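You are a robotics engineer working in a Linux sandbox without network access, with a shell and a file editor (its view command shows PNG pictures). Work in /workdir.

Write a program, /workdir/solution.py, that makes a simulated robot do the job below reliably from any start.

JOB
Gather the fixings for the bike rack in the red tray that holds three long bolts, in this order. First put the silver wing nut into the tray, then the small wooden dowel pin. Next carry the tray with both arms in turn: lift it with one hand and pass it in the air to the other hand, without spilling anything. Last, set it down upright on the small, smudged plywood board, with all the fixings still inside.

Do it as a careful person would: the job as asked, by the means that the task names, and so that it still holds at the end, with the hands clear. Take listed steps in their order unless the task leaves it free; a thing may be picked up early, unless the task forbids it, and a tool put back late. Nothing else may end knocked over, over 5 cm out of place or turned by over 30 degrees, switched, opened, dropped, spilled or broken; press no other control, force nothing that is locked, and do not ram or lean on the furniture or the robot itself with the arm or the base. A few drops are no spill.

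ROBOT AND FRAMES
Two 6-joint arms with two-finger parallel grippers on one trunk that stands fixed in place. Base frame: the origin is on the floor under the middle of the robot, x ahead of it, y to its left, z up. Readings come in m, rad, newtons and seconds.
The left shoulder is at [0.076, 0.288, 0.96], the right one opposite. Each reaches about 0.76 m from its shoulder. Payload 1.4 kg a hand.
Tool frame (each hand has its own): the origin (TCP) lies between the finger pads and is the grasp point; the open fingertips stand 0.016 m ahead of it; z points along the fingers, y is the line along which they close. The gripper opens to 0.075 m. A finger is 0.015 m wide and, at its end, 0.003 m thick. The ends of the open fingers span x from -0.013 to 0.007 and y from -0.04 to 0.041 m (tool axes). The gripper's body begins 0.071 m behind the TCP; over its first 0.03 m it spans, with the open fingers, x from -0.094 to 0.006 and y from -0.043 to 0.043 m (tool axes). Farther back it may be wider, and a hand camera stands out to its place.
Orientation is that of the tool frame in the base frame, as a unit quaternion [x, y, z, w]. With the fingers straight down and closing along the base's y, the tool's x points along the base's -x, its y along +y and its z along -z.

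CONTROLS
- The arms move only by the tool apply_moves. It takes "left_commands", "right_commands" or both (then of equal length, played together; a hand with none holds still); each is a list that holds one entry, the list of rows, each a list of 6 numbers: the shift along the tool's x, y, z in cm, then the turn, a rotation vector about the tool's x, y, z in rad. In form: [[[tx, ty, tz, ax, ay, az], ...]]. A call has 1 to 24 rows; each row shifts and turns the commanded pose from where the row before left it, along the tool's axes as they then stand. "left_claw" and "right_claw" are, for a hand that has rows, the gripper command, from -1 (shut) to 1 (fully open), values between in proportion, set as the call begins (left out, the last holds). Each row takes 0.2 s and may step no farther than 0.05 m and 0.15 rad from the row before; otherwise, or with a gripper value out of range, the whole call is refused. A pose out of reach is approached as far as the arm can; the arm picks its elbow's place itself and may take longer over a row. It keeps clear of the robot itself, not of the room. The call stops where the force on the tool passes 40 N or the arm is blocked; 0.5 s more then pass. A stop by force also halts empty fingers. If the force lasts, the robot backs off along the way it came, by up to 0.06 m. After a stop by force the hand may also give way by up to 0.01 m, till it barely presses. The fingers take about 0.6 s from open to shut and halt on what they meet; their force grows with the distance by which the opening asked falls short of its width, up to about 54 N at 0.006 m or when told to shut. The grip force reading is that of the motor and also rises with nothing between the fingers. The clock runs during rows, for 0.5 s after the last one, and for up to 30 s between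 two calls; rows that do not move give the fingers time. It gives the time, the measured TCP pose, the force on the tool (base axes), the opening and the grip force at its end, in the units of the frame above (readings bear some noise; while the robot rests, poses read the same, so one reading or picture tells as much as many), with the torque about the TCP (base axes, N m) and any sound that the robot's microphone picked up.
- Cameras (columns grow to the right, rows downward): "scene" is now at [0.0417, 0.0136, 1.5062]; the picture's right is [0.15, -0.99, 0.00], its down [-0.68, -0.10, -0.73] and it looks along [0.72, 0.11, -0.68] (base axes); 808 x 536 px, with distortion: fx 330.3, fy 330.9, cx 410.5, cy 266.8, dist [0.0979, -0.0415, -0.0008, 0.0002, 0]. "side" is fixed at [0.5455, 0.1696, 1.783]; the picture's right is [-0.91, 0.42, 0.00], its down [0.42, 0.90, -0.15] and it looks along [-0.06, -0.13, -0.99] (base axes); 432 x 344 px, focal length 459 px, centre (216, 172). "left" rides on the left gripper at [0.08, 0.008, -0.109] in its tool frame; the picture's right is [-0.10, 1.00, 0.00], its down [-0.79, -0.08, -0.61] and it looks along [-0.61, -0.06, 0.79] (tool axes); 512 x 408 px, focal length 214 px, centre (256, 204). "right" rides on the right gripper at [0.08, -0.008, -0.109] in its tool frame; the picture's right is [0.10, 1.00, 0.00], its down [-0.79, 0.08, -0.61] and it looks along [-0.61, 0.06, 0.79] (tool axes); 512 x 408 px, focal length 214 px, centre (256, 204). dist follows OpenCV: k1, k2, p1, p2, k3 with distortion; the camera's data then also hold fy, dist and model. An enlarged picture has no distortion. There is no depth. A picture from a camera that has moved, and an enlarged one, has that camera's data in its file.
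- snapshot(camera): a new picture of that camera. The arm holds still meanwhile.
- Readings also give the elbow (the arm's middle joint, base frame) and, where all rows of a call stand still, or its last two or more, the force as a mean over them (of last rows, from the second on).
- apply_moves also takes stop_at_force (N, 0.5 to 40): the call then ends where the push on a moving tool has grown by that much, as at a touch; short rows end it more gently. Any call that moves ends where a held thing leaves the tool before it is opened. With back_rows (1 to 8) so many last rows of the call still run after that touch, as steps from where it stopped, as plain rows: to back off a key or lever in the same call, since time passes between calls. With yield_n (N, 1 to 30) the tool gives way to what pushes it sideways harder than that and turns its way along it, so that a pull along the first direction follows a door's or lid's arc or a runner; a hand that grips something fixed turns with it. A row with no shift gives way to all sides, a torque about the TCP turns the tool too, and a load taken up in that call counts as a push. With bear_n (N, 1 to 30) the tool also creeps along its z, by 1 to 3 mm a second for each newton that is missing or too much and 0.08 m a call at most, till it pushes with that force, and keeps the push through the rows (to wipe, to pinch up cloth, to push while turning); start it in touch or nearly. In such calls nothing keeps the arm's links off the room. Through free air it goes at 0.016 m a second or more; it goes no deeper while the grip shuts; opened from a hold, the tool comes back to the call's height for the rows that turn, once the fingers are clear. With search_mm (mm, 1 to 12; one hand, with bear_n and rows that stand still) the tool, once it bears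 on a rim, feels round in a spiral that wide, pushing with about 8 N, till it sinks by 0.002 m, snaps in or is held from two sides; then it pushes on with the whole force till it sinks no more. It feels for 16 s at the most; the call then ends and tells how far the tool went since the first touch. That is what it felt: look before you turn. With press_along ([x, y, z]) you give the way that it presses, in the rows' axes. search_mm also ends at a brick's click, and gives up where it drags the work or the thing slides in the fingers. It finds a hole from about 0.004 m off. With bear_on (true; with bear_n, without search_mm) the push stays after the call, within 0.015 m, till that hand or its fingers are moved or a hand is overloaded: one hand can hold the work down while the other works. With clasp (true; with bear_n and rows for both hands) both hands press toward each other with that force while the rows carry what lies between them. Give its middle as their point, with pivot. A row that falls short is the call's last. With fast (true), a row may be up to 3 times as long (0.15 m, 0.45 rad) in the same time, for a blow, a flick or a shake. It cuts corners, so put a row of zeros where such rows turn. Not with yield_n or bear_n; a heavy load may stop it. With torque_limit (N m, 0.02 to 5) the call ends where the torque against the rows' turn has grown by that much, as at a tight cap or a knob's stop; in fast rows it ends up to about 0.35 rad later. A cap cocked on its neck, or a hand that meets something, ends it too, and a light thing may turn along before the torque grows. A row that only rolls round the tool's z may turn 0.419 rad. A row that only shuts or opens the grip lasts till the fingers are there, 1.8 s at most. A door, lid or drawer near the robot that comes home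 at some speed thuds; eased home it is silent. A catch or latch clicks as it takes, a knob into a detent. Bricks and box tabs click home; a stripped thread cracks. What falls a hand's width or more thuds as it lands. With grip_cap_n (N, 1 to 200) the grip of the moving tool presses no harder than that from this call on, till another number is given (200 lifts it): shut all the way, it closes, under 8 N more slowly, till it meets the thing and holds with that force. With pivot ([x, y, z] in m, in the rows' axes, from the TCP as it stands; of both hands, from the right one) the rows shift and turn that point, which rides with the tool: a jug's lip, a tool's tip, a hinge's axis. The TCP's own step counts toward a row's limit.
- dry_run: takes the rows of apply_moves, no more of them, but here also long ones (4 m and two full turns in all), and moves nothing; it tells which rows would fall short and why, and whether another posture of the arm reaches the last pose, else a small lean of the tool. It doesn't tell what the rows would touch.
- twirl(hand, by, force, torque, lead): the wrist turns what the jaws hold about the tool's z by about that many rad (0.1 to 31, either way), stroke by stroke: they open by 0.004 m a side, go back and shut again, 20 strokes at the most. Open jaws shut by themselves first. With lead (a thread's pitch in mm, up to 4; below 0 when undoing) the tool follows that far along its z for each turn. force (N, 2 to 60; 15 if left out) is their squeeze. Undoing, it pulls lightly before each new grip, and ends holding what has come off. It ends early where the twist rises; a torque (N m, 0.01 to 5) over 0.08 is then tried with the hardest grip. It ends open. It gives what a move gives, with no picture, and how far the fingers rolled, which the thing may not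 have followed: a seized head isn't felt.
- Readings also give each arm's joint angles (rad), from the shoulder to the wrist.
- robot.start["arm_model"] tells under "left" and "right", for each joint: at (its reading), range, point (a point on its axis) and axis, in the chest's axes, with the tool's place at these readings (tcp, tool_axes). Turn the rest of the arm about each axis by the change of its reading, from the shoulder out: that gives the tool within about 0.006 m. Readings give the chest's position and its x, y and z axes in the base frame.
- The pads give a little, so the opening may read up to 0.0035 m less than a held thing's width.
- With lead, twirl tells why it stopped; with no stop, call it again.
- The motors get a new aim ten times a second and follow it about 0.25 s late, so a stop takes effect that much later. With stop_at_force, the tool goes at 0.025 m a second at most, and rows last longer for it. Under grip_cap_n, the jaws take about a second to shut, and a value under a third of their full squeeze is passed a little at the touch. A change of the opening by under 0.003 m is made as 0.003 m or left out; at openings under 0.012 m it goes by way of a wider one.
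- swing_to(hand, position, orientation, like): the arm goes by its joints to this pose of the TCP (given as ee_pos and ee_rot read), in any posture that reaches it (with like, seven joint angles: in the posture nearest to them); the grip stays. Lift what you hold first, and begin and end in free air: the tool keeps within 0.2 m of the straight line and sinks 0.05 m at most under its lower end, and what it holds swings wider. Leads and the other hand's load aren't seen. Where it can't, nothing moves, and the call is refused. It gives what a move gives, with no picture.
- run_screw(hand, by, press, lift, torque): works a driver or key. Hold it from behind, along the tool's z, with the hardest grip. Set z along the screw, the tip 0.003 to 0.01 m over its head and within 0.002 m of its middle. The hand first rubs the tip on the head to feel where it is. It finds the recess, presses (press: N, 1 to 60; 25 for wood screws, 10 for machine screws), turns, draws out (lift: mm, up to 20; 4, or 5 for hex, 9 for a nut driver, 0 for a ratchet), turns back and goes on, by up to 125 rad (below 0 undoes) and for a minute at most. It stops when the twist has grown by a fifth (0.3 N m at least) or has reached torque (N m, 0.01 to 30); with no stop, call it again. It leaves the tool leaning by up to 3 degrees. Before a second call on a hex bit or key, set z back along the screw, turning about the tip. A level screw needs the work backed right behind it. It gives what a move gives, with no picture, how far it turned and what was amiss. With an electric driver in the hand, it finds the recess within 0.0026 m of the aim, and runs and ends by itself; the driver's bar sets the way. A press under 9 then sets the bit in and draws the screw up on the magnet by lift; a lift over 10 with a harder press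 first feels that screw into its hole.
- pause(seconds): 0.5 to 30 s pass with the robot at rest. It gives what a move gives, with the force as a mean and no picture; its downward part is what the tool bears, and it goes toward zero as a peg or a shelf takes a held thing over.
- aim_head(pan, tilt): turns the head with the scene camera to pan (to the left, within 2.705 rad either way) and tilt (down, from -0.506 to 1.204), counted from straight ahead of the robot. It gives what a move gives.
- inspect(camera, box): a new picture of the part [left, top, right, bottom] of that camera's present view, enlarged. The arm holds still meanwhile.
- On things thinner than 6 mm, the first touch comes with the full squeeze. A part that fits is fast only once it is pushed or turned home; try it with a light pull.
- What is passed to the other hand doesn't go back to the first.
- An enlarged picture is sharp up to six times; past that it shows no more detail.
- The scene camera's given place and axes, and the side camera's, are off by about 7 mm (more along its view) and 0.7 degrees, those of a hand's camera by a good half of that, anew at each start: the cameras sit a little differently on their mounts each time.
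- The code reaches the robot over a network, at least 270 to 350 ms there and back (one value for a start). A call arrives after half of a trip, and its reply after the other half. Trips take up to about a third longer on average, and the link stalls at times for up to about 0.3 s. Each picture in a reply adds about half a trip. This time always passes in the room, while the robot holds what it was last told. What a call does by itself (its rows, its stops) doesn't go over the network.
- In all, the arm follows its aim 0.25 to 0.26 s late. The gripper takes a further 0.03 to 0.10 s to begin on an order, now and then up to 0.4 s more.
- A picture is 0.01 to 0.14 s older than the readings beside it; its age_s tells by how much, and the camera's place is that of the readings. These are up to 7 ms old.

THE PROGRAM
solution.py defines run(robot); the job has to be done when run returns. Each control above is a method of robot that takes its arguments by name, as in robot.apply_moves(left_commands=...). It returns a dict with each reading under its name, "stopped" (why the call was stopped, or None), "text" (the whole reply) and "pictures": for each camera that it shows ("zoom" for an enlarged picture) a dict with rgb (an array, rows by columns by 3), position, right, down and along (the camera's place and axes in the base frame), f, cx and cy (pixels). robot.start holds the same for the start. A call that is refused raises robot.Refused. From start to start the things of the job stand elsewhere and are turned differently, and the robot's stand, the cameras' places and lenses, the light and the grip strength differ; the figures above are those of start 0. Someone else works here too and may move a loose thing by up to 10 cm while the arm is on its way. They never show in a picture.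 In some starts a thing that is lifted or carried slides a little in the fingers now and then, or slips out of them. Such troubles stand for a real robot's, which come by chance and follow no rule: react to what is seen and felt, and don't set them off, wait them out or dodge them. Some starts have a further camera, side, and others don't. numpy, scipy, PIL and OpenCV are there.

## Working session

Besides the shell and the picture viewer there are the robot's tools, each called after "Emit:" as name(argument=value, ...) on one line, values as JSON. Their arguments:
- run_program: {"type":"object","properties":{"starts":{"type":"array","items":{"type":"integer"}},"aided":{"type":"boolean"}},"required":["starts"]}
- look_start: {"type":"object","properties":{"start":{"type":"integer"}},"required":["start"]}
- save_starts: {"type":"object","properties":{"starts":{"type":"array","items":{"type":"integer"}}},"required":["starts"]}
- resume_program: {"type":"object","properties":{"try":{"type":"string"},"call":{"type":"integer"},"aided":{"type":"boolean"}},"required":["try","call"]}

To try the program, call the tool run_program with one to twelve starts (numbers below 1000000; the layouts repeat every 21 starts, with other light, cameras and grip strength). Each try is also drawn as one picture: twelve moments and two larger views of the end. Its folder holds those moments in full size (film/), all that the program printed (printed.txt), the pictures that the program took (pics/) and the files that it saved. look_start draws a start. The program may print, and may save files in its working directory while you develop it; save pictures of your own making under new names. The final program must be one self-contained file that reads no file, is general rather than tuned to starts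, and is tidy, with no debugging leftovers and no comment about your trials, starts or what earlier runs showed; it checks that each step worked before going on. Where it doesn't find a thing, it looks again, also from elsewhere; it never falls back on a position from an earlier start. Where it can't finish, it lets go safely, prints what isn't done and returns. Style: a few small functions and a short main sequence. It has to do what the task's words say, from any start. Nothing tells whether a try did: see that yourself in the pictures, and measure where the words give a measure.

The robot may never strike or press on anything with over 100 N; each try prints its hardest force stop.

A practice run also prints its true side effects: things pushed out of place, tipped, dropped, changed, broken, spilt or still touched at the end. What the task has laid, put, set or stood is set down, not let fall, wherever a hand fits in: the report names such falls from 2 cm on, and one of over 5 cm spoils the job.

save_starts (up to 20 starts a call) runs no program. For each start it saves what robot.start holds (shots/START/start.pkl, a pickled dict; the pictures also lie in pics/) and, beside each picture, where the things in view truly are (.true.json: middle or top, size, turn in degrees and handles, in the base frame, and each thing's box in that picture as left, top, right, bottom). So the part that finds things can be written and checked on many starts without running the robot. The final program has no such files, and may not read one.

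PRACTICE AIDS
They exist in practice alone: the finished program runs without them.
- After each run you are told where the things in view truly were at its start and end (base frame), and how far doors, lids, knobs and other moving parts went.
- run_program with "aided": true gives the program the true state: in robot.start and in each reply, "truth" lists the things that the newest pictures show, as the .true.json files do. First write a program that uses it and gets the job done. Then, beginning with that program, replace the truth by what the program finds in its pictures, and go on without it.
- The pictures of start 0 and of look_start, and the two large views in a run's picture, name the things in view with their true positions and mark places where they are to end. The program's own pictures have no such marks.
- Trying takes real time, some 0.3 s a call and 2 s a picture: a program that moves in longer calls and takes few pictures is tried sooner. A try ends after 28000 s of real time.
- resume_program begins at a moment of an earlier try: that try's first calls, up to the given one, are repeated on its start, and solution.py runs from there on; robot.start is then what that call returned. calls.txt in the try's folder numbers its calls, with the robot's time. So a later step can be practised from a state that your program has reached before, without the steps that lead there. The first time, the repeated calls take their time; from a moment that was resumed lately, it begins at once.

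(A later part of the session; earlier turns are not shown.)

```bash
cd /workdir; cat runs/012_start22/trace.txt | cut -c1-170
```

```text
      TRUTH wing nut [0.535, -0.02, 0.772] 59.0 0
      TRUTH bolt tray [0.56, 0.191, 0.782] 67.0 0
      TRUTH dowel pin [0.423, 0.243, 0.767] 57.0 0
      TRUTH rough plywood blank [0.594, -0.179, 0.771] -136.0 0
  2 GRIP left 0.075 -> 0.0751 0.1
  SEARCH  fingertip 0.97 [4.0, 39.1, 14.5] yaw 0
  SEARCH  fingertip 0.91 [3.8, 41.4, 14.5] yaw 0
  MOUNT left [-0.6, 0.8, 4.5]
  4 t7 l [0.3, 0.52, 1.0] y34 l17 r0 err [0.2, 0.1, -1.2] [-0.2, 0.3, 0.3] room 0.42 op 0.0751 F [5.7, 3.8, 3.1]
  5 GRIP right 0.075 -> 0.0751 0.2
  SEARCH  fingertip 0.89 [9.9, 36.8, 14.5] yaw 0
  SEARCH  fingertip 0.49 [8.0, 52.0, 14.5] yaw 0
  7 t11 r [0.34, -0.3, 0.95] y-0 l11 r0 err [-0.2, -1.9, 0.4] [-0.3, 0.3, 0.2] room 0.52 op 0.0751 F [4.0, -1.5, -0.6]
  SEARCH  fingertip 0.83 [8.6, 37.5, 14.5] yaw 0
  SEARCH  fingertip 0.96 [9.7, 41.1, 14.5] yaw 0
  MOUNT right [-4.1, 1.9, 1.7]
  9 t14 r [0.3, -0.52, 1.0] y-34 l17 r0 err [-3.2, 3.9, -2.1] [-0.0, -0.3, -0.3] room 0.42 op 0.0751 F [-2.0, 4.5, -2.1]
  SEARCH  red tray 1.00 [561.9, 199.2, 762.0] yaw 67
  FIT #1 share 0.86 at [566.1, 198.1, 757.3] yaw 67.4 tilt [1.2, -1.4] moved [4.2, -1.1, -4.7] [1.4, 1.2, 0.9]
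  GONE_IN wing nut False 0
  SEARCH  plywood board 0.90 [592.7, -177.8, 762.0] yaw 44
  SEARCH  wing nut 0.95 [533.0, -16.8, 762.0] yaw 56
  SEARCH  wing nut 0.58 [766.5, 268.8, 762.0] yaw 136
  SEARCH  dowel pin 0.53 [535.3, -185.5, 762.0] yaw 59
  SEARCH  dowel pin 0.94 [421.7, 251.9, 762.0] yaw 56
  PLAN plan_pick left 2.3 [0.531, -0.015, 0.779] y56 l4 r-14
  PLAN plan_release left 2.4 [0.541, 0.185, 0.782] y-13 l13 r0
  PLAN plan_pick right 1.3 [0.531, -0.02, 0.778] y56 l26 r0
  PLAN plan_release right inf [0.561, 0.22, 0.783] y-113 l-0 r-18
  PLAN plan_release left 2.4 [0.541, 0.185, 0.782] y-13 l13 r0
  17 t30 l [0.541, 0.185, 0.872] y-13 l13 r0 err [-0.9, 0.3, 5.5] [-0.0, -0.7, -0.2] room 0.22 op 0.0751 F [-4.9, 1.1, -0.7]
  FIT #2 share 0.92 at [566.9, 188.9, 764.2] yaw 64.8 tilt [-2.7, -1.6] moved [4.1, -9.3, 2.2] [1.7, -2.7, -2.7]
  ALIGN left [1.3, 11.5, -1.0] [-1.7, 2.7, 2.7]
  PLAN plan_release left 2.3 [0.556, 0.222, 0.782] y-13 l13 r0
  19 t32 l [0.556, 0.222, 0.872] y-13 l13 r0 err [-1.7, -3.0, 0.6] [-0.2, 0.7, 0.0] room 0.23 op 0.0751 F [-14.0, 1.9, -2.2]
  20 GRIP left 0.032 -> 0.0323 0.2
  PLAN plan_pick left 2.6 [0.531, -0.015, 0.779] y56 l4 r-14
  21 t38 l [0.512, -0.003, 0.869] y56 l4 r-14 err [-0.0, 3.6, -13.8] [0.6, 0.9, -0.4] room 0.21 op 0.0323 F [-1.2, 1.4, -0.7]
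  22 t39 l [0.512, -0.003, 0.869] y56 l4 r-14 err [-0.6, 0.0, -0.5] [-0.1, -0.3, 0.2] room 0.21 op 0.0323 F [9.3, -4.7, 0.7]
  SEARCH #3 wing nut 0.97 [534.7, -16.5, 762.0] yaw 57
  PLAN plan_pick left 2.3 [0.532, -0.015, 0.779] y57 l4 r-14
  24 t40 l [0.514, -0.003, 0.869] y57 l4 r-14 err [0.2, -1.5, 8.5] [-0.3, -0.7, -0.2] room 0.21 op 0.0323 F [-4.5, 2.8, -1.7]
  25 t42 l [0.514, -0.003, 0.869] y57 l4 r-14 err [0.6, -0.6, 6.0] [-0.2, -0.6, 0.1] room 0.21 op 0.0323 F [-2.3, 2.3, 0.3]
  26 t43 l [0.514, -0.003, 0.869] y57 l4 r-14 err [-0.5, -0.5, -2.2] [0.2, 0.3, -0.1] room 0.21 op 0.0323 F [-3.8, 2.0, 1.0]
  27 t44 l [0.524, -0.009, 0.819] y57 l4 r-14 err [0.5, 0.9, 2.7] [0.1, 0.1, 0.2] room 0.21 op 0.0323 F [-7.1, 5.0, 1.0]
  SEARCH #4 wing nut 0.95 [535.8, -13.8, 762.0] yaw 58
  29 t46 l [0.53, -0.01, 0.797] y57 l4 r-14 err [-0.7, -0.9, -5.4] [0.1, -0.0, 0.2] room 0.20 op 0.0323 F [8.1, -5.4, 0.7]
  30 t47 l [0.532, -0.011, 0.786] y57 l4 r-14 err [0.1, -0.7, 4.0] [-0.1, -0.3, 0.2] room 0.19 op 0.0323 F [-8.2, 5.7, 1.2]
  31 t48 l [0.532, -0.011, 0.785] y57 l4 r-14 err [0.3, 1.1, -0.6] [-0.3, 0.2, -0.1] room 0.19 op 0.0323 F [-6.9, 3.4, 0.1]
  32 t49 l [0.533, -0.012, 0.78] y57 l4 r-14 err [-1.1, 0.4, 5.0] [-0.0, 0.5, -0.3] room 0.19 op 0.0323 F [4.4, -2.5, 2.2]
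  33 t50 l [0.533, -0.012, 0.78] y57 l4 r-14 err [-1.0, 0.5, 4.2] [0.0, 0.4, -0.1] room 0.19 op 0.0326 F [-2.2, 0.7, 4.2]
  34 t52 l [0.532, -0.012, 0.797] y57 l4 r-13 err [1.2, -0.9, -7.9] [0.1, -0.4, 0.1] room 0.16 op 0.0323 F [-7.6, 5.2, 0.5]
  LOWER left ends at 5.2
  35 t53 l [0.525, -0.007, 0.819] y57 l4 r-14 err [0.9, -1.2, -13.4] [0.4, 0.7, -0.0] room 0.20 op 0.0323 F [9.8, -5.2, -2.2]
  36 t54 l [0.525, -0.007, 0.819] y57 l4 r-14 err [-1.3, 0.9, 0.3] [-0.1, -0.3, -0.1] room 0.20 op 0.0323 F [8.3, -5.9, -0.7]
  SEARCH #5 wing nut 0.96 [532.6, -16.5, 762.0] yaw 57
  38 t56 l [0.527, -0.012, 0.797] y57 l4 r-14 err [1.5, -1.2, 12.2] [-0.4, -0.8, 0.1] room 0.20 op 0.0323 F [-12.4, 9.0, 0.1]
  39 t57 l [0.525, -0.011, 0.804] y57 l4 r-14 err [1.1, -1.1, 0.8] [-0.1, -0.2, 0.1] room 0.21 op 0.0323 F [-1.6, 2.0, 0.8]
  40 t58 l [0.526, -0.012, 0.8] y57 l4 r-14 err [1.6, -1.2, 3.6] [-0.2, -0.4, 0.2] room 0.21 op 0.0323 F [0.1, 1.0, 1.8]
  41 t59 l [0.526, -0.012, 0.798] y57 l4 r-14 err [-3.3, 2.8, -5.6] [0.5, 0.7, -0.3] room 0.21 op 0.0323 F [-7.5, 5.8, 0.2]
  42 t60 l [0.528, -0.014, 0.788] y57 l4 r-14 err [0.1, 1.0, 1.3] [-0.0, -0.0, -0.1] room 0.20 op 0.0323 F [-8.8, 6.0, -0.1]
  43 t61 l [0.529, -0.014, 0.784] y57 l4 r-14 err [-0.4, 1.0, -0.7] [0.1, 0.1, -0.1] room 0.19 op 0.0323 F [-5.3, 4.1, 0.6]
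  44 t62 l [0.53, -0.015, 0.778] y57 l4 r-14 err [0.6, -0.4, 1.7] [0.0, -0.1, 0.1] room 0.19 op 0.0323 F [0.9, 0.4, 1.2]
  45 t63 l [0.531, -0.015, 0.775] y57 l4 r-14 err [0.3, 0.2, 4.2] [-0.0, -0.0, 0.1] room 0.19 op 0.0323 F [-2.2, 1.5, 2.7]
  46 t64 l [0.531, -0.015, 0.774] y57 l4 r-14 err [0.3, 0.4, 4.8] [-0.0, -0.0, 0.1] room 0.19 op 0.0326 F [-3.2, 1.8, 4.6]
  47 t65 l [0.532, -0.015, 0.79] y57 l4 r-14 err [-0.3, 0.4, -10.3] [0.1, -0.1, 0.0] room 0.17 op 0.0323 F [-1.9, 0.6, 1.4]
  LOWER left ends at 0.3
      TRUTH wing nut [0.536, -0.021, 0.772] 57.0 7
  48 GRIP left 0.0 -> 0.0116 59.3
      TRUTH wing nut [0.516, -0.008, 0.842] 57.0 6
  49 t68 l [0.514, -0.004, 0.869] y57 l4 r-14 err [-1.2, 0.6, -17.2] [0.8, 1.6, -0.2] room 0.20 op 0.0116 F [7.9, -4.8, -1.8]
      TRUTH wing nut [0.518, -0.009, 0.864] 57.0 8
  50 t70 l [0.514, -0.004, 0.869] y57 l4 r-14 err [-0.5, -0.6, 3.9] [-0.1, -0.3, 0.0] room 0.20 op 0.0116 F [-3.4, 3.3, -1.0]
  PLAN plan_release left 2.6 [0.556, 0.222, 0.782] y-13 l13 r0
      TRUTH wing nut [0.556, 0.209, 0.862] -12.0 11
  51 t74 l [0.556, 0.222, 0.872] y-13 l13 r0 err [-0.5, -1.4, -1.7] [-0.3, 0.0, 0.3] room 0.22 op 0.0116 F [8.4, -1.7, 0.3]
  FIT #6 share 0.90 at [563.5, 200.8, 758.5] yaw 67.5 tilt [0.6, 0.3] moved [0.8, 2.6, -3.5] [-0.3, 0.6, 0.0]
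  ALIGN left [-0.7, 8.2, -3.0] [-1.4, 2.1, 2.6]
  PLAN plan_release left 2.3 [0.548, 0.204, 0.782] y-13 l13 r0
      TRUTH wing nut [0.553, 0.201, 0.861] -12.0 10
  53 t76 l [0.548, 0.204, 0.872] y-13 l13 r0 err [1.7, 3.3, 1.4] [-0.1, -0.5, -0.2] room 0.22 op 0.0116 F [14.1, -1.4, 0.4]
      TRUTH wing nut [0.555, 0.196, 0.812] -12.0 11
  54 t78 l [0.548, 0.204, 0.807] y-13 l13 r0 err [3.7, -1.8, 15.5] [-0.4, -1.5, -0.0] room 0.36 op 0.0116 F [0.4, -0.9, 2.2]
      TRUTH wing nut [0.547, 0.198, 0.799] -12.0 9
  55 t79 l [0.548, 0.204, 0.817] y-13 l13 r0 err [-4.1, 0.5, -6.8] [-0.0, 1.0, -0.0] room 0.34 op 0.0116 F [1.2, -1.1, 0.1]
      TRUTH wing nut [0.554, 0.196, 0.799] -12.0 10
  56 t80 l [0.548, 0.204, 0.806] y-13 l13 r0 err [3.4, -0.9, 3.9] [-0.2, -0.6, -0.0] room 0.36 op 0.0116 F [0.8, 0.2, 0.3]
      TRUTH wing nut [0.551, 0.197, 0.792] -12.0 10
  57 t81 l [0.548, 0.204, 0.805] y-13 l13 r0 err [0.2, -0.5, -1.6] [-0.1, 0.1, -0.1] room 0.36 op 0.0116 F [0.5, -0.5, 1.1]
      TRUTH wing nut [0.548, 0.197, 0.786] -12.0 10
  58 t82 l [0.548, 0.204, 0.798] y-13 l13 r0 err [-2.7, -0.1, -1.7] [0.1, 0.3, 0.2] room 0.37 op 0.0116 F [-8.6, 3.3, 1.3]
      TRUTH wing nut [0.55, 0.197, 0.781] -12.0 10
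  59 t83 l [0.548, 0.204, 0.791] y-13 l13 r0 err [-1.2, -0.0, -0.1] [0.1, 0.3, 0.1] room 0.38 op 0.0116 F [-11.8, 3.0, 1.0]
      TRUTH wing nut [0.551, 0.197, 0.779] -12.0 10
  60 t84 l [0.548, 0.204, 0.786] y-13 l13 r0 err [-0.1, 1.0, 3.1] [-0.0, 0.2, 0.1] room 0.39 op 0.0116 F [-6.1, 1.8, 1.3]
      TRUTH wing nut [0.553, 0.197, 0.778] -12.0 10
  61 t85 l [0.548, 0.204, 0.784] y-13 l13 r0 err [1.7, -0.5, 4.7] [0.1, -0.2, -0.1] room 0.39 op 0.0116 F [5.1, -0.3, 2.5]
      TRUTH wing nut [0.553, 0.197, 0.776] -12.0 10
  62 t86 l [0.548, 0.204, 0.784] y-13 l13 r0 err [1.7, 0.4, 2.9] [0.1, -0.3, 0.0] room 0.39 op 0.0116 F [4.3, -1.1, 4.7]
      TRUTH wing nut [0.553, 0.197, 0.777] -12.0 10
  63 t87 l [0.55, 0.204, 0.798] y-13 l13 r0 err [0.1, 0.4, -10.2] [0.1, -0.0, 0.1] room 0.37 op 0.0116 F [-1.0, -0.3, 0.9]
  LOWER left ends at 4.9
      TRUTH wing nut [0.553, 0.198, 0.776] -12.0 8
  64 GRIP left 0.0236 -> 0.0235 0.0
  65 t90 l [0.55, 0.204, 0.848] y-12 l13 r0 err [-4.2, 1.1, -13.3] [0.1, 1.5, -0.1] room 0.28 op 0.0235 F [0.7, 0.1, -1.7]
  66 t91 l [0.55, 0.204, 0.848] y-12 l13 r0 err [-0.2, -0.5, -1.0] [0.0, 0.2, -0.1] room 0.28 op 0.0235 F [-1.2, -0.1, -2.6]
  67 t96 l [0.3, 0.52, 1.0] y34 l17 r0 err [1.3, 0.9, 3.5] [0.2, -1.4, -0.1] room 0.46 op 0.0235 F [3.8, 2.2, 1.3]
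  SEARCH  red tray 1.00 [561.6, 199.6, 762.0] yaw 66
  FIT #7 share 0.84 at [562.7, 198.1, 762.2] yaw 67.4 tilt [1.2, -1.3] moved [1.1, -1.5, 0.2] [1.4, 1.2, 1.1]
  GONE_IN wing nut True 549
  SEARCH  red tray 1.00 [561.6, 199.5, 762.0] yaw 66
  FIT #8 share 0.87 at [562.8, 198.1, 762.0] yaw 67.5 tilt [1.2, -1.4] moved [1.3, -1.4, 0.0] [1.4, 1.2, 1.2]
  GONE_IN dowel pin False 0
  SEARCH  plywood board 0.91 [592.6, -177.6, 762.0] yaw 44
  SEARCH  dowel pin 0.54 [535.2, -185.5, 762.0] yaw 59
  SEARCH  dowel pin 0.95 [421.5, 251.9, 762.0] yaw 56
  PLAN plan_pick left 0.0 [0.422, 0.253, 0.777] y56 l-0 r0
  PLAN plan_release left 2.5 [0.567, 0.176, 0.782] y67 l0 r-9
  PLAN plan_pick right 6.4 [0.417, 0.246, 0.778] y46 l43 r9
  PLAN plan_release right inf [0.587, 0.209, 0.783] y-113 l-0 r-18
  PLAN plan_release left 2.5 [0.567, 0.176, 0.782] y67 l0 r-9
  74 t108 l [0.553, 0.182, 0.872] y67 l0 r-9 err [-3.0, -0.5, 6.7] [-0.6, -0.3, -0.3] room 0.29 op 0.0235 F [-12.4, 2.4, -1.8]
  75 t109 l [0.553, 0.182, 0.872] y67 l0 r-9 err [-1.1, -0.6, -0.9] [-0.1, 0.3, 0.3] room 0.29 op 0.0235 F [-6.2, 1.9, 0.3]
  FIT #9 share 0.78 at [560.3, 194.1, 758.5] yaw 66.6 tilt [-1.5, 1.0] moved [-2.6, -4.1, -3.5] [-1.0, -1.6, -0.9]
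  ALIGN left [5.2, 10.3, 0.4] [-0.4, 3.6, 3.5]
  PLAN plan_release left 2.5 [0.567, 0.176, 0.782] y67 l0 r-9
  77 t111 l [0.553, 0.182, 0.872] y67 l0 r-9 err [0.5, 1.0, -12.3] [0.5, 1.3, 0.5] room 0.39 op 0.0235 F [13.0, -2.1, 0.6]
  78 t112 l [0.553, 0.182, 0.872] y67 l0 r-9 err [1.7, -0.4, 1.8] [0.4, -0.7, 0.1] room 0.39 op 0.0235 F [7.1, -1.4, 1.4]
  79 GRIP left 0.032 -> 0.0323 0.1
  PLAN plan_pick left 0.0 [0.422, 0.253, 0.777] y56 l-0 r0
  80 t115 l [0.422, 0.253, 0.867] y56 l-0 r0 err [0.9, -2.1, 0.3] [-0.8, 0.1, -0.4] room 0.63 op 0.0323 F [5.9, -1.1, -0.6]
  SEARCH #10 dowel pin 1.00 [423.9, 256.1, 762.0] yaw 56
  PLAN plan_pick left 0.0 [0.424, 0.257, 0.777] y56 l-0 r0
  82 t117 l [0.424, 0.257, 0.867] y56 l-0 r0 err [-1.7, 0.2, 0.1] [0.2, -0.2, -0.5] room 0.63 op 0.0323 F [-1.2, 0.0, 0.1]
  83 t119 l [0.424, 0.257, 0.817] y56 l-0 r0 err [3.5, -0.4, 9.2] [0.2, -1.1, 0.0] room 0.80 op 0.0323 F [0.3, -0.3, 1.8]
  84 t120 l [0.424, 0.257, 0.817] y56 l-0 r0 err [0.5, 0.7, -0.9] [0.1, -0.0, 0.2] room 0.80 op 0.0323 F [1.0, -0.6, 1.7]
  SEARCH #11 dowel pin 0.97 [424.8, 254.5, 762.0] yaw 59
  86 t122 l [0.425, 0.255, 0.795] y56 l-0 r0 err [-1.3, 1.1, -0.8] [0.1, -0.0, 0.2] room 0.88 op 0.0323 F [-2.0, 0.4, 1.2]
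  87 t122 l [0.425, 0.255, 0.789] y56 l-0 r0 err [-0.3, 0.5, 0.1] [-0.2, -0.1, 0.2] room 0.90 op 0.0323 F [-2.8, 0.2, 2.4]
  88 t124 l [0.425, 0.255, 0.784] y56 l-0 r0 err [-1.7, 0.2, -1.5] [-0.2, 0.5, 0.1] room 0.91 op 0.0323 F [1.1, -0.2, 1.0]
  89 t125 l [0.425, 0.255, 0.778] y56 l-0 r0 err [-1.2, 0.6, 0.4] [-0.2, 0.6, -0.1] room 0.93 op 0.0323 F [-3.6, -0.4, 3.1]
  90 t126 l [0.425, 0.255, 0.773] y56 l-0 r0 err [-1.0, -0.2, 4.9] [-0.1, 0.4, -0.2] room 0.95 op 0.0326 F [3.2, 0.8, 5.3]
  91 t127 l [0.425, 0.255, 0.773] y56 l-0 r0 err [-1.1, -0.1, 4.5] [0.1, 0.5, 0.0] room 0.95 op 0.0326 F [-0.3, 1.6, 7.1]
  92 t128 l [0.424, 0.255, 0.788] y56 l-0 r0 err [0.0, 0.0, -9.5] [0.0, 0.0, -0.0] room 0.89 op 0.0323 F [3.9, 1.2, 1.5]
  LOWER left ends at 0.6
      TRUTH dowel pin [0.421, 0.245, 0.767] 56.0 55
  93 GRIP left 0.0 -> 0.0085 58.6
      TRUTH dowel pin [0.42, 0.245, 0.848] 56.0 56
  94 t131 l [0.425, 0.255, 0.867] y56 l0 r-0 err [-0.8, 0.2, -7.6] [0.0, 0.7, 0.1] room 0.63 op 0.0085 F [-0.9, 0.4, -2.9]
      TRUTH dowel pin [0.421, 0.245, 0.857] 56.0 55
  95 t132 l [0.425, 0.255, 0.867] y56 l0 r-0 err [0.1, 0.3, 1.5] [0.0, 0.0, 0.1] room 0.63 op 0.0085 F [2.3, -0.3, -2.0]
  PLAN plan_release left 2.5 [0.567, 0.176, 0.782] y67 l0 r-9
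      TRUTH dowel pin [0.554, 0.175, 0.869] 66.0 46
  96 t134 l [0.553, 0.182, 0.872] y67 l0 r-9 err [2.9, 1.8, 9.2] [0.6, -1.2, -0.3] room 0.38 op 0.0085 F [-11.1, 2.2, -1.8]
      TRUTH dowel pin [0.552, 0.172, 0.864] 67.0 46
  97 t135 l [0.553, 0.182, 0.872] y67 l0 r-9 err [1.1, -0.8, 3.9] [-0.1, -0.8, 0.3] room 0.38 op 0.0085 F [-5.2, 1.8, 0.8]
  FIT #12 share 0.81 at [561.8, 197.9, 761.7] yaw 67.7 tilt [1.9, -0.4] moved [-1.0, -0.2, -0.3] [0.4, 1.9, 0.2]
  ALIGN left [2.4, 11.4, -0.1] [-0.9, 1.7, 3.3]
  PLAN plan_release left 2.5 [0.567, 0.176, 0.782] y67 l0 r-9
      TRUTH dowel pin [0.55, 0.172, 0.854] 67.0 49
  99 t137 l [0.553, 0.182, 0.872] y67 l0 r-9 err [-3.0, 0.0, -5.8] [-0.2, 0.7, 0.1] room 0.30 op 0.0085 F [-7.8, 1.8, -1.3]
      TRUTH dowel pin [0.554, 0.171, 0.863] 67.0 48
  100 t138 l [0.553, 0.182, 0.872] y67 l0 r-9 err [1.3, -1.0, 2.6] [-0.2, 0.1, 0.0] room 0.30 op 0.0085 F [-11.4, 2.0, -2.0]
      TRUTH dowel pin [0.565, 0.169, 0.8] 67.0 48
  101 t140 l [0.563, 0.178, 0.807] y67 l0 r-9 err [2.6, 1.1, 4.3] [-0.1, -0.3, -0.1] room 0.35 op 0.0085 F [-7.6, 1.8, 1.8]
      TRUTH dowel pin [0.561, 0.167, 0.791] 67.0 48
  102 t141 l [0.563, 0.177, 0.806] y67 l0 r-9 err [-1.9, -0.6, -3.3] [-0.1, 0.1, -0.1] room 0.35 op 0.0085 F [0.7, 0.3, 1.8]
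      TRUTH dowel pin [0.56, 0.167, 0.785] 67.0 49
  103 t142 l [0.564, 0.177, 0.798] y67 l0 r-9 err [-3.5, 0.3, -1.0] [0.0, 0.5, -0.1] room 0.35 op 0.0085 F [-6.1, 1.3, 0.9]
      TRUTH dowel pin [0.567, 0.166, 0.779] 67.0 48
  104 t143 l [0.565, 0.177, 0.792] y67 l0 r-9 err [2.3, -0.9, -0.6] [0.3, -0.1, 0.3] room 0.35 op 0.0085 F [-9.1, 3.3, 1.8]
      TRUTH dowel pin [0.57, 0.166, 0.779] 67.0 47
  105 t144 l [0.566, 0.176, 0.786] y67 l0 r-9 err [4.3, -1.0, 4.4] [0.1, -0.9, 0.2] room 0.35 op 0.0085 F [4.8, 0.1, 2.5]
      TRUTH wing nut [0.553, 0.198, 0.776] -13.0 8
  106 t145 l [0.566, 0.176, 0.786] y67 l0 r-9 err [4.0, 0.4, 4.6] [-0.2, -0.9, -0.0] room 0.35 op 0.0085 F [3.5, -0.9, 2.6]
      TRUTH wing nut [0.552, 0.199, 0.776] -13.0 7
      TRUTH dowel pin [0.565, 0.166, 0.778] 67.0 48
  107 t146 l [0.57, 0.177, 0.8] y67 l0 r-10 err [-4.5, 0.5, -9.7] [0.2, 1.1, 0.0] room 0.33 op 0.0085 F [3.2, -0.5, 1.0]
  LOWER left ends at 8.4
      TRUTH wing nut [0.548, 0.201, 0.778] -11.0 2
      TRUTH dowel pin [0.564, 0.167, 0.771] 67.0 36
  108 GRIP left 0.0205 -> 0.0204 0.1
      TRUTH wing nut [0.548, 0.202, 0.779] -6.0 3
  109 t149 l [0.556, 0.18, 0.849] y67 l-0 r-9 err [-4.7, 0.2, -11.9] [0.3, 1.8, -0.3] room 0.32 op 0.0204 F [-2.0, 0.2, -3.4]
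  110 t150 l [0.556, 0.18, 0.849] y67 l-0 r-9 err [0.5, 0.1, 1.7] [0.0, -0.0, -0.1] room 0.32 op 0.0204 F [7.7, -0.7, -1.4]
  111 t155 l [0.3, 0.52, 1.0] y34 l17 r0 err [1.3, -0.3, 1.9] [-0.3, -0.8, 0.1] room 0.46 op 0.0204 F [2.6, 2.2, 2.9]
  SEARCH  red tray 1.00 [561.7, 200.0, 762.0] yaw 66
  FIT #13 share 0.87 at [562.7, 198.1, 762.2] yaw 67.4 tilt [1.2, -1.4] moved [1.0, -2.0, 0.2] [1.4, 1.2, 1.1]
  GONE_IN dowel pin True 956
  SEARCH  red tray 1.00 [561.7, 200.0, 762.0] yaw 66
  FIT #14 share 0.87 at [562.7, 198.1, 762.2] yaw 67.4 tilt [1.2, -1.4] moved [1.0, -2.0, 0.2] [1.4, 1.2, 1.2]
  SEARCH  plywood board 0.92 [592.5, -177.5, 762.0] yaw 43
  PLAN plan_lift left 0.0 [0.593, 0.271, 0.796] y-23 l34 r-10
  PLAN plan_lift right inf [0.605, 0.159, 0.796] y67 l29 r10
  116 GRIP left 0.032 -> 0.0323 0.0
  PLAN plan_lift left 0.0 [0.593, 0.271, 0.796] y-23 l34 r-10
  117 t165 l [0.598, 0.283, 0.871] y-23 l34 r-10 err [-0.4, 3.9, 5.1] [0.5, -0.4, 0.4] room 0.49 op 0.0323 F [-10.1, -0.4, -0.4]
  118 t166 l [0.598, 0.283, 0.871] y-23 l34 r-10 err [-0.5, 0.0, -0.2] [0.1, -0.1, -0.1] room 0.49 op 0.0323 F [-4.8, 0.6, 0.2]
  FIT #15 share 0.68 at [569.9, 201.9, 762.4] yaw 67.4 tilt [-0.4, -0.8] moved [7.1, 3.8, 0.4] [0.8, -0.4, -0.1]
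  ALIGN left [-4.0, 9.1, -1.8] [-1.6, 2.1, 3.4]
  PLAN plan_lift left 0.0 [0.593, 0.271, 0.796] y-23 l34 r-10
  120 t168 l [0.597, 0.28, 0.851] y-23 l34 r-10 err [0.2, -2.0, 2.5] [-0.3, 0.1, -0.3] room 0.50 op 0.0323 F [4.5, -0.3, 0.9]
  FIT #16 share 0.76 at [562.7, 198.2, 761.8] yaw 68.2 tilt [-0.3, 0.3] moved [-0.1, 0.1, -0.2] [-0.3, -0.3, 0.7]
  ALIGN left [-2.5, 8.1, -1.4] [-1.3, 2.4, 2.6]
  122 t170 l [0.595, 0.276, 0.828] y-23 l34 r-10 err [2.5, -0.2, 2.1] [0.0, -0.6, -0.4] room 0.59 op 0.0323 F [6.9, 1.1, 0.3]
  123 t171 l [0.595, 0.276, 0.825] y-23 l34 r-10 err [-0.5, -0.6, -0.8] [-0.1, -0.0, 0.1] room 0.60 op 0.0323 F [1.9, 1.4, -0.2]
  124 t172 l [0.595, 0.275, 0.819] y-23 l34 r-10 err [1.2, 0.3, 3.5] [-0.2, -0.4, 0.0] room 0.61 op 0.0323 F [-2.9, -0.8, 2.8]
  125 t173 l [0.595, 0.275, 0.818] y-23 l34 r-10 err [-0.7, 0.4, -2.6] [-0.0, 0.5, -0.1] room 0.61 op 0.0323 F [-2.2, 0.1, 1.5]
  126 t174 l [0.594, 0.273, 0.81] y-23 l34 r-10 err [0.3, -1.3, -0.5] [-0.0, 0.1, 0.1] room 0.63 op 0.0323 F [3.3, 1.3, 0.7]
  127 t175 l [0.594, 0.272, 0.805] y-23 l34 r-10 err [0.0, -0.1, 1.1] [0.2, -0.1, 0.2] room 0.64 op 0.0323 F [4.3, 0.0, 0.7]
  128 t176 l [0.593, 0.272, 0.801] y-23 l34 r-10 err [-1.0, -0.6, -1.1] [0.2, 0.3, 0.1] room 0.64 op 0.0323 F [2.7, -0.2, 1.1]
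  129 t178 l [0.593, 0.271, 0.796] y-23 l34 r-10 err [0.1, 0.7, 1.5] [0.1, -0.1, -0.1] room 0.65 op 0.0323 F [3.1, -0.6, 1.0]
  130 t179 l [0.593, 0.271, 0.796] y-23 l34 r-10 err [0.8, 0.8, -1.0] [0.0, -0.3, 0.2] room 0.65 op 0.0323 F [6.0, 0.1, 0.2]
  LOWER left ends at -1.0
      TRUTH wing nut [0.549, 0.205, 0.78] 8.0 4
      TRUTH bolt tray [0.561, 0.194, 0.787] 67.0 4
      TRUTH dowel pin [0.566, 0.17, 0.777] 68.0 36
  131 GRIP left 0.0 -> 0.0024 58.9
      TRUTH wing nut [0.538, 0.207, 0.814] 9.0 6
      TRUTH bolt tray [0.55, 0.195, 0.82] 67.0 6
      TRUTH dowel pin [0.554, 0.172, 0.809] 68.0 40
  132 t182 l [0.593, 0.271, 0.854] y-23 l34 r-9 err [-10.7, 2.5, -27.3] [0.4, 3.5, 0.1] room 0.57 op 0.0024 F [-0.2, 0.3, -4.3]
      TRUTH wing nut [0.546, 0.207, 0.836] 8.0 3
      TRUTH bolt tray [0.558, 0.196, 0.843] 67.0 3
      TRUTH dowel pin [0.563, 0.172, 0.832] 68.0 37
  133 t183 l [0.593, 0.271, 0.854] y-23 l34 r-9 err [-2.4, 2.8, -1.6] [0.6, 0.3, 0.0] room 0.57 op 0.0024 F [0.7, 0.3, -5.3]
      TRUTH wing nut [0.542, 0.01, 0.838] 30.0 2
      TRUTH bolt tray [0.558, 0.004, 0.845] 88.0 2
      TRUTH dowel pin [0.571, -0.016, 0.834] 89.0 37
  134 t187 l [0.56, 0.079, 0.854] y0 l34 r-9 err [0.2, 6.2, 3.8] [0.9, 0.8, -0.9] room 0.65 op 0.0024 F [0.0, 0.2, -3.4]
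      TRUTH wing nut [0.544, 0.002, 0.836] 31.0 3
      TRUTH bolt tray [0.559, -0.004, 0.843] 89.0 3
      TRUTH dowel pin [0.573, -0.024, 0.833] 90.0 36
  135 t188 l [0.56, 0.079, 0.854] y0 l34 r-9 err [0.5, -0.9, 0.9] [0.1, -0.3, 0.3] room 0.65 op 0.0024 F [-3.5, 1.4, -2.3]
      TRUTH wing nut [0.544, 0.001, 0.836] 31.0 3
  FIT #17 share 0.84 at [552.9, -2.4, 833.3] yaw 89.0 tilt [0.2, 2.9] moved [-8.1, -1.5, 10.5] [-3.0, 0.4, -1.2]
      TRUTH wing nut [0.553, 0.003, 0.837] 32.0 2
      TRUTH bolt tray [0.568, -0.003, 0.844] 90.0 2
      TRUTH dowel pin [0.583, -0.022, 0.833] 92.0 34
  137 t190 l [0.566, 0.079, 0.848] y1 l35 r-6 err [0.9, -1.0, 11.5] [-0.5, -1.1, 0.1] room 0.60 op 0.0024 F [4.7, -1.2, -1.5]
      TRUTH wing nut [0.551, 0.004, 0.826] 32.0 1
      TRUTH bolt tray [0.566, -0.002, 0.833] 90.0 1
      TRUTH dowel pin [0.581, -0.021, 0.822] 92.0 35
  138 t191 l [0.566, 0.079, 0.848] y1 l35 r-6 err [-1.1, -0.3, 0.5] [0.0, 0.0, 0.1] room 0.60 op 0.0024 F [-3.7, 2.7, -0.5]
  FIT #18 share 0.84 at [560.0, 1.1, 823.2] yaw 90.3 tilt [-0.2, 0.1] moved [0.9, 1.4, 0.7] [-0.1, -0.2, 0.2]
  140 GRIP right 0.032 -> 0.0316 0.1
   TEXT dry_run None every row is in reach
      TRUTH dowel pin [0.58, -0.021, 0.822] 92.0 35
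  142 t200 r [0.56, -0.093, 0.947] y0 l35 r10 err [0.2, -3.0, 3.0] [0.1, -0.0, 0.2] room 0.42 op 0.0316 F [-4.1, -1.1, -0.8]
  FIT #19 share 0.84 at [559.6, 0.7, 823.3] yaw 90.3 tilt [-0.2, 0.1] moved [-0.4, -0.4, 0.1] [0.0, 0.0, -0.0]
      TRUTH dowel pin [0.58, -0.021, 0.822] 91.0 35
  FIT #20 share 0.60 at [568.9, -7.7, 805.7] yaw 91.7 tilt [0.9, 2.3] moved [9.3, -8.4, -17.6] [-2.2, 1.1, 1.4]
  ALIGN right [-14.3, 3.2, 13.9] [2.2, -1.1, -1.4]
  145 t202 r [0.56, -0.087, 0.912] y0 l35 r10 err [1.5, 0.8, 1.1] [0.5, 0.1, -0.4] room 0.41 op 0.0316 F [-11.7, -4.9, -1.7]
      TRUTH dowel pin [0.58, -0.022, 0.822] 91.0 35
  FIT #21 share 0.62 at [559.7, 1.5, 822.9] yaw 90.2 tilt [-0.7, 0.1] moved [0.1, 0.8, -0.4] [-0.0, -0.6, -0.0]
  ALIGN right [-13.5, 2.3, 14.3] [2.2, -0.5, -1.4]
      TRUTH wing nut [0.551, 0.003, 0.826] 32.0 1
  147 t204 r [0.56, -0.083, 0.889] y0 l35 r10 err [2.9, 1.8, 6.4] [0.3, -0.6, -0.1] room 0.48 op 0.0316 F [2.5, 1.4, 1.4]
  148 t205 r [0.56, -0.084, 0.891] y0 l35 r10 err [-0.4, -0.8, -2.6] [-0.1, 0.0, 0.2] room 0.48 op 0.0316 F [5.6, 2.5, 1.0]
  149 t206 r [0.56, -0.082, 0.883] y0 l35 r10 err [-1.2, -1.2, 0.7] [-0.2, 0.3, 0.3] room 0.49 op 0.0316 F [-0.7, -0.9, 0.9]
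      TRUTH dowel pin [0.58, -0.022, 0.821] 91.0 35
  150 t208 r [0.56, -0.081, 0.879] y0 l35 r10 err [-0.8, -0.0, -0.2] [-0.5, -0.1, -0.0] room 0.50 op 0.0316 F [-1.7, -1.9, 0.2]
      TRUTH bolt tray [0.566, -0.002, 0.832] 90.0 1
  151 t209 r [0.56, -0.081, 0.874] y0 l35 r10 err [1.6, 0.5, 0.2] [0.1, -0.2, 0.0] room 0.51 op 0.0316 F [-0.8, 0.8, 2.5]
      TRUTH bolt tray [0.566, -0.003, 0.832] 90.0 1
  152 t210 r [0.56, -0.08, 0.869] y0 l35 r10 err [-0.7, -1.1, -1.9] [-0.0, -0.1, 0.1] room 0.52 op 0.0316 F [0.5, 0.6, 1.7]
  153 t211 r [0.56, -0.079, 0.862] y0 l35 r10 err [0.0, -0.6, 0.4] [0.1, -0.1, 0.0] room 0.53 op 0.0316 F [0.4, -0.6, 2.0]
  154 t212 r [0.56, -0.078, 0.857] y0 l35 r10 err [-2.1, 1.2, -2.5] [-0.1, 0.6, -0.3] room 0.53 op 0.0316 F [-10.1, -5.9, 0.5]
  LOWER right ends at -2.5
      TRUTH wing nut [0.55, 0.001, 0.825] 32.0 1
      TRUTH bolt tray [0.565, -0.005, 0.832] 90.0 1
      TRUTH dowel pin [0.579, -0.024, 0.82] 91.0 35
  155 GRIP right 0.0 -> 0.0024 59.0
      TRUTH wing nut [0.548, 0.0, 0.825] 32.0 1
      TRUTH bolt tray [0.564, -0.006, 0.832] 90.0 1
      TRUTH dowel pin [0.578, -0.025, 0.82] 91.0 36
  156 GRIP left 0.032 -> 0.0323 0.1
      TRUTH wing nut [0.548, 0.0, 0.824] 32.0 1
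      TRUTH bolt tray [0.563, -0.006, 0.831] 90.0 1
      TRUTH dowel pin [0.577, -0.025, 0.819] 92.0 36
  157 t216 l [0.572, 0.08, 0.914] y1 l37 r-7 err [-0.0, -1.2, -6.1] [-0.4, 0.0, 0.4] room 0.47 op 0.0323 F [-0.6, 0.8, -2.7]
      TRUTH wing nut [0.545, -0.001, 0.819] 32.0 1
      TRUTH bolt tray [0.561, -0.007, 0.826] 90.0 1
      TRUTH dowel pin [0.575, -0.026, 0.814] 92.0 36
  158 t217 l [0.572, 0.08, 0.914] y1 l37 r-7 err [-0.6, 0.1, 1.7] [-0.1, 0.1, -0.0] room 0.47 op 0.0323 F [5.4, -4.5, -0.9]
      TRUTH bolt tray [0.56, -0.007, 0.825] 90.0 1
      TRUTH dowel pin [0.574, -0.026, 0.813] 92.0 37
  159 t223 l [0.3, 0.52, 1.0] y34 l17 r0 err [7.2, 4.3, -0.6] [-0.2, -0.6, -0.1] room 0.47 op 0.0323 F [3.6, 2.2, 1.3]
      TRUTH wing nut [0.544, -0.001, 0.818] 32.0 1
  160 t224 l [0.3, 0.52, 1.0] y34 l17 r0 err [-1.0, -1.0, 1.7] [-0.1, -0.7, 0.0] room 0.47 op 0.0323 F [5.0, 3.2, 2.8]
  SEARCH  plywood board 0.92 [592.5, -177.5, 762.0] yaw 43
  FIT #22 share 0.78 at [551.8, -4.0, 816.6] yaw 90.2 tilt [1.0, -1.1] moved [-7.8, -4.7, -6.8] [1.2, 1.1, -0.0]
      TRUTH wing nut [0.584, -0.158, 0.803] -14.0 2
      TRUTH bolt tray [0.591, -0.173, 0.809] 45.0 2
      TRUTH dowel pin [0.587, -0.196, 0.798] 46.0 37
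  162 t230 r [0.541, -0.233, 0.86] y-47 l35 r7 err [-14.1, 3.6, -25.6] [0.9, 4.4, 1.0] room 0.80 op 0.0024 F [4.0, 2.1, 0.0]
      TRUTH wing nut [0.596, -0.164, 0.829] -15.0 2
      TRUTH bolt tray [0.602, -0.179, 0.836] 43.0 2
      TRUTH dowel pin [0.598, -0.203, 0.825] 44.0 34
  163 t231 r [0.541, -0.233, 0.86] y-47 l35 r7 err [-5.2, -1.3, -1.4] [-0.2, 0.8, -0.3] room 0.80 op 0.0024 F [7.6, 1.8, -2.9]
  FIT #23 share 0.61 at [595.5, -177.0, 826.6] yaw 43.4 tilt [-1.7, 0.8] moved [8.4, 2.2, 6.8] [-0.7, -2.4, 0.5]
      TRUTH wing nut [0.596, -0.166, 0.824] -15.0 2
      TRUTH bolt tray [0.602, -0.181, 0.831] 43.0 2
      TRUTH dowel pin [0.598, -0.205, 0.82] 44.0 34
  165 t233 r [0.534, -0.236, 0.843] y-47 l33 r5 err [2.9, -1.4, 10.4] [-0.6, -1.1, -0.1] room 0.82 op 0.0024 F [-9.4, -2.1, -2.5]
      TRUTH wing nut [0.594, -0.166, 0.814] -15.0 0
      TRUTH bolt tray [0.6, -0.181, 0.82] 43.0 0
      TRUTH dowel pin [0.596, -0.205, 0.809] 44.0 36
  166 t234 r [0.534, -0.236, 0.843] y-47 l33 r5 err [0.9, -0.7, 0.3] [0.1, -0.1, -0.0] room 0.82 op 0.0024 F [-2.6, -0.2, -0.3]
      TRUTH bolt tray [0.601, -0.181, 0.82] 43.0 0
  FIT #24 share 0.48 at [593.1, -178.5, 810.7] yaw 43.0 tilt [0.0, 0.1] moved [-0.4, -0.3, 0.2] [-0.2, 0.1, -0.2]
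      TRUTH wing nut [0.595, -0.166, 0.814] -15.0 1
      TRUTH bolt tray [0.602, -0.181, 0.821] 43.0 1
      TRUTH dowel pin [0.597, -0.204, 0.81] 44.0 36
  168 t236 r [0.535, -0.236, 0.843] y-47 l33 r6 err [1.5, -0.5, 1.3] [-0.1, -0.1, -0.4] room 0.82 op 0.0024 F [-1.2, 0.3, -0.9]
      TRUTH wing nut [0.595, -0.166, 0.814] -15.0 0
      TRUTH bolt tray [0.602, -0.181, 0.821] 43.0 0
  FIT #25 share 0.48 at [594.5, -178.4, 811.0] yaw 42.9 tilt [-0.2, 0.1] moved [-0.0, 0.1, -0.3] [0.0, -0.1, 0.1]
      TRUTH wing nut [0.595, -0.165, 0.799] -15.0 1
      TRUTH bolt tray [0.601, -0.181, 0.805] 43.0 1
      TRUTH dowel pin [0.597, -0.204, 0.794] 44.0 36
  170 t238 r [0.534, -0.236, 0.825] y-47 l33 r6 err [1.8, 1.5, 2.6] [0.1, -0.5, -0.1] room 0.85 op 0.0024 F [1.3, 0.7, 0.1]
      TRUTH wing nut [0.594, -0.164, 0.794] -15.0 0
      TRUTH bolt tray [0.6, -0.18, 0.801] 43.0 0
      TRUTH dowel pin [0.596, -0.203, 0.789] 44.0 36
  171 t239 r [0.534, -0.236, 0.823] y-47 l33 r6 err [0.8, 1.5, 0.6] [0.3, -0.3, -0.1] room 0.86 op 0.0024 F [5.1, 1.4, -0.9]
      TRUTH wing nut [0.594, -0.164, 0.794] -15.0 1
      TRUTH bolt tray [0.6, -0.18, 0.801] 43.0 1
  172 t240 r [0.534, -0.236, 0.818] y-47 l33 r6 err [0.7, 0.8, 4.2] [0.3, -0.3, -0.1] room 0.86 op 0.0024 F [-2.6, 0.4, 1.5]
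      TRUTH wing nut [0.594, -0.164, 0.794] -14.0 1
      TRUTH bolt tray [0.601, -0.179, 0.801] 44.0 1
      TRUTH dowel pin [0.596, -0.202, 0.789] 45.0 36
  173 t241 r [0.534, -0.236, 0.817] y-47 l33 r6 err [1.2, 0.8, 4.8] [0.2, -0.2, 0.4] room 0.86 op 0.0024 F [-3.7, -1.4, 3.5]
      TRUTH wing nut [0.597, -0.163, 0.795] -14.0 1
      TRUTH bolt tray [0.603, -0.179, 0.802] 44.0 1
      TRUTH dowel pin [0.599, -0.202, 0.79] 45.0 35
  174 t242 r [0.534, -0.236, 0.817] y-47 l33 r6 err [3.8, 1.0, 5.4] [0.3, -0.9, 0.3] room 0.86 op 0.0024 F [-0.4, 0.8, 4.1]
      TRUTH wing nut [0.597, -0.164, 0.795] -15.0 1
      TRUTH bolt tray [0.603, -0.179, 0.802] 43.0 1
  175 t244 r [0.534, -0.236, 0.818] y-47 l33 r6 err [3.7, 1.3, 4.7] [0.4, -0.8, 0.1] room 0.86 op 0.0024 F [-1.9, 0.9, 5.6]
      TRUTH wing nut [0.595, -0.165, 0.794] -15.0 1
      TRUTH bolt tray [0.601, -0.18, 0.801] 43.0 1
      TRUTH dowel pin [0.597, -0.203, 0.789] 44.0 36
  176 t245 r [0.538, -0.235, 0.842] y-47 l33 r7 err [-2.4, -0.7, -18.4] [-0.2, 0.5, -0.4] room 0.82 op 0.0024 F [0.9, 1.1, -2.5]
  LOWER right ends at 9.3
      TRUTH wing nut [0.595, -0.165, 0.793] -15.0 0
      TRUTH bolt tray [0.601, -0.18, 0.8] 43.0 0
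  177 GRIP right 0.032 -> 0.0323 0.0
  178 t248 r [0.532, -0.24, 0.885] y-48 l33 r6 err [-0.6, 2.0, -6.7] [-0.2, 0.4, -0.1] room 0.76 op 0.0323 F [-3.8, -2.0, -3.4]
  179 t249 r [0.532, -0.24, 0.885] y-48 l33 r6 err [0.9, -1.5, 0.9] [-0.2, -0.1, -0.1] room 0.76 op 0.0323 F [-0.3, 0.5, -2.4]
  180 t253 r [0.3, -0.52, 1.0] y-34 l17 r0 err [2.2, -1.8, 3.0] [-0.4, -1.0, -0.6] room 0.50 op 0.0323 F [4.5, -2.6, 1.7]
  SEARCH  red tray 0.99 [622.3, -186.7, 762.0] yaw 43
  FIT #26 share 0.99 at [597.5, -178.0, 786.3] yaw 42.7 tilt [0.3, 0.3] moved [-24.9, 8.8, 24.3] [-0.3, 0.3, -0.4]
  SEARCH  plywood board 0.50 [702.3, 403.4, 762.0] yaw 90
END calls 182 cpu 21
```

View /workdir/runs/012_start22/film.png

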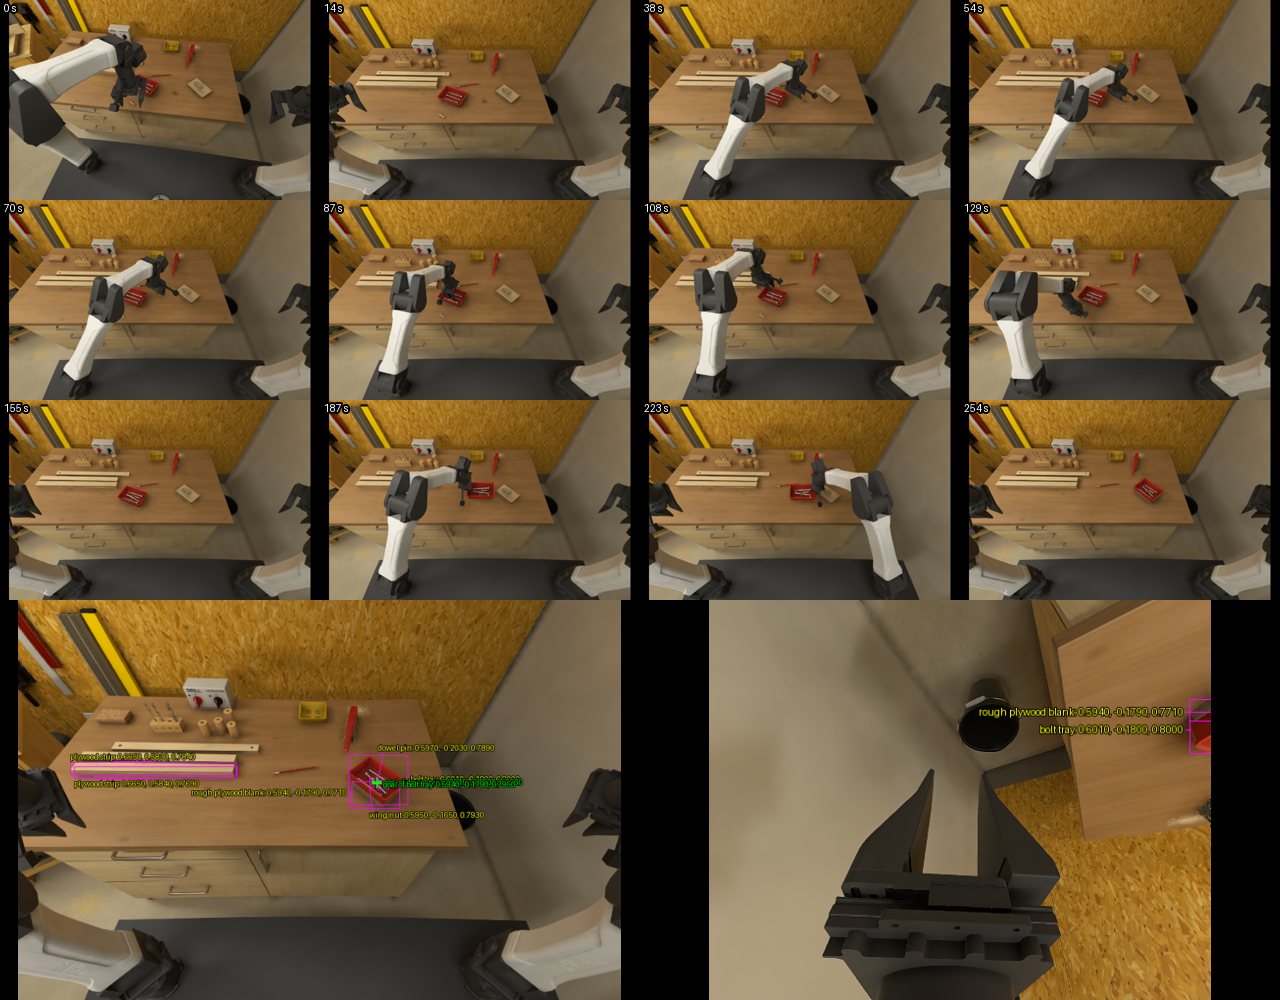

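```bash
cd /workdir; cat > tools/sum.py <<'EOF'
import sys,glob,re
pat=sys.argv[1]; keys=sys.argv[2:] or ['!!','TEXT apply','Traceback','Error','END']
for d in sorted(glob.glob('runs/%s*'%pat),key=lambda s:(s.split('_')[0],int(s.split('start')[1].split('_')[0]))):
    try: L=open(d+'/trace.txt').read().split('\n')
    except Exception as e: print(d,e); continue
    print('==',d)
    for i,l in enumerate(L):
        if any(k in l for k in keys): print('  ',i+1,l.strip()[:190])
EOF
```

```text
(no output)
```

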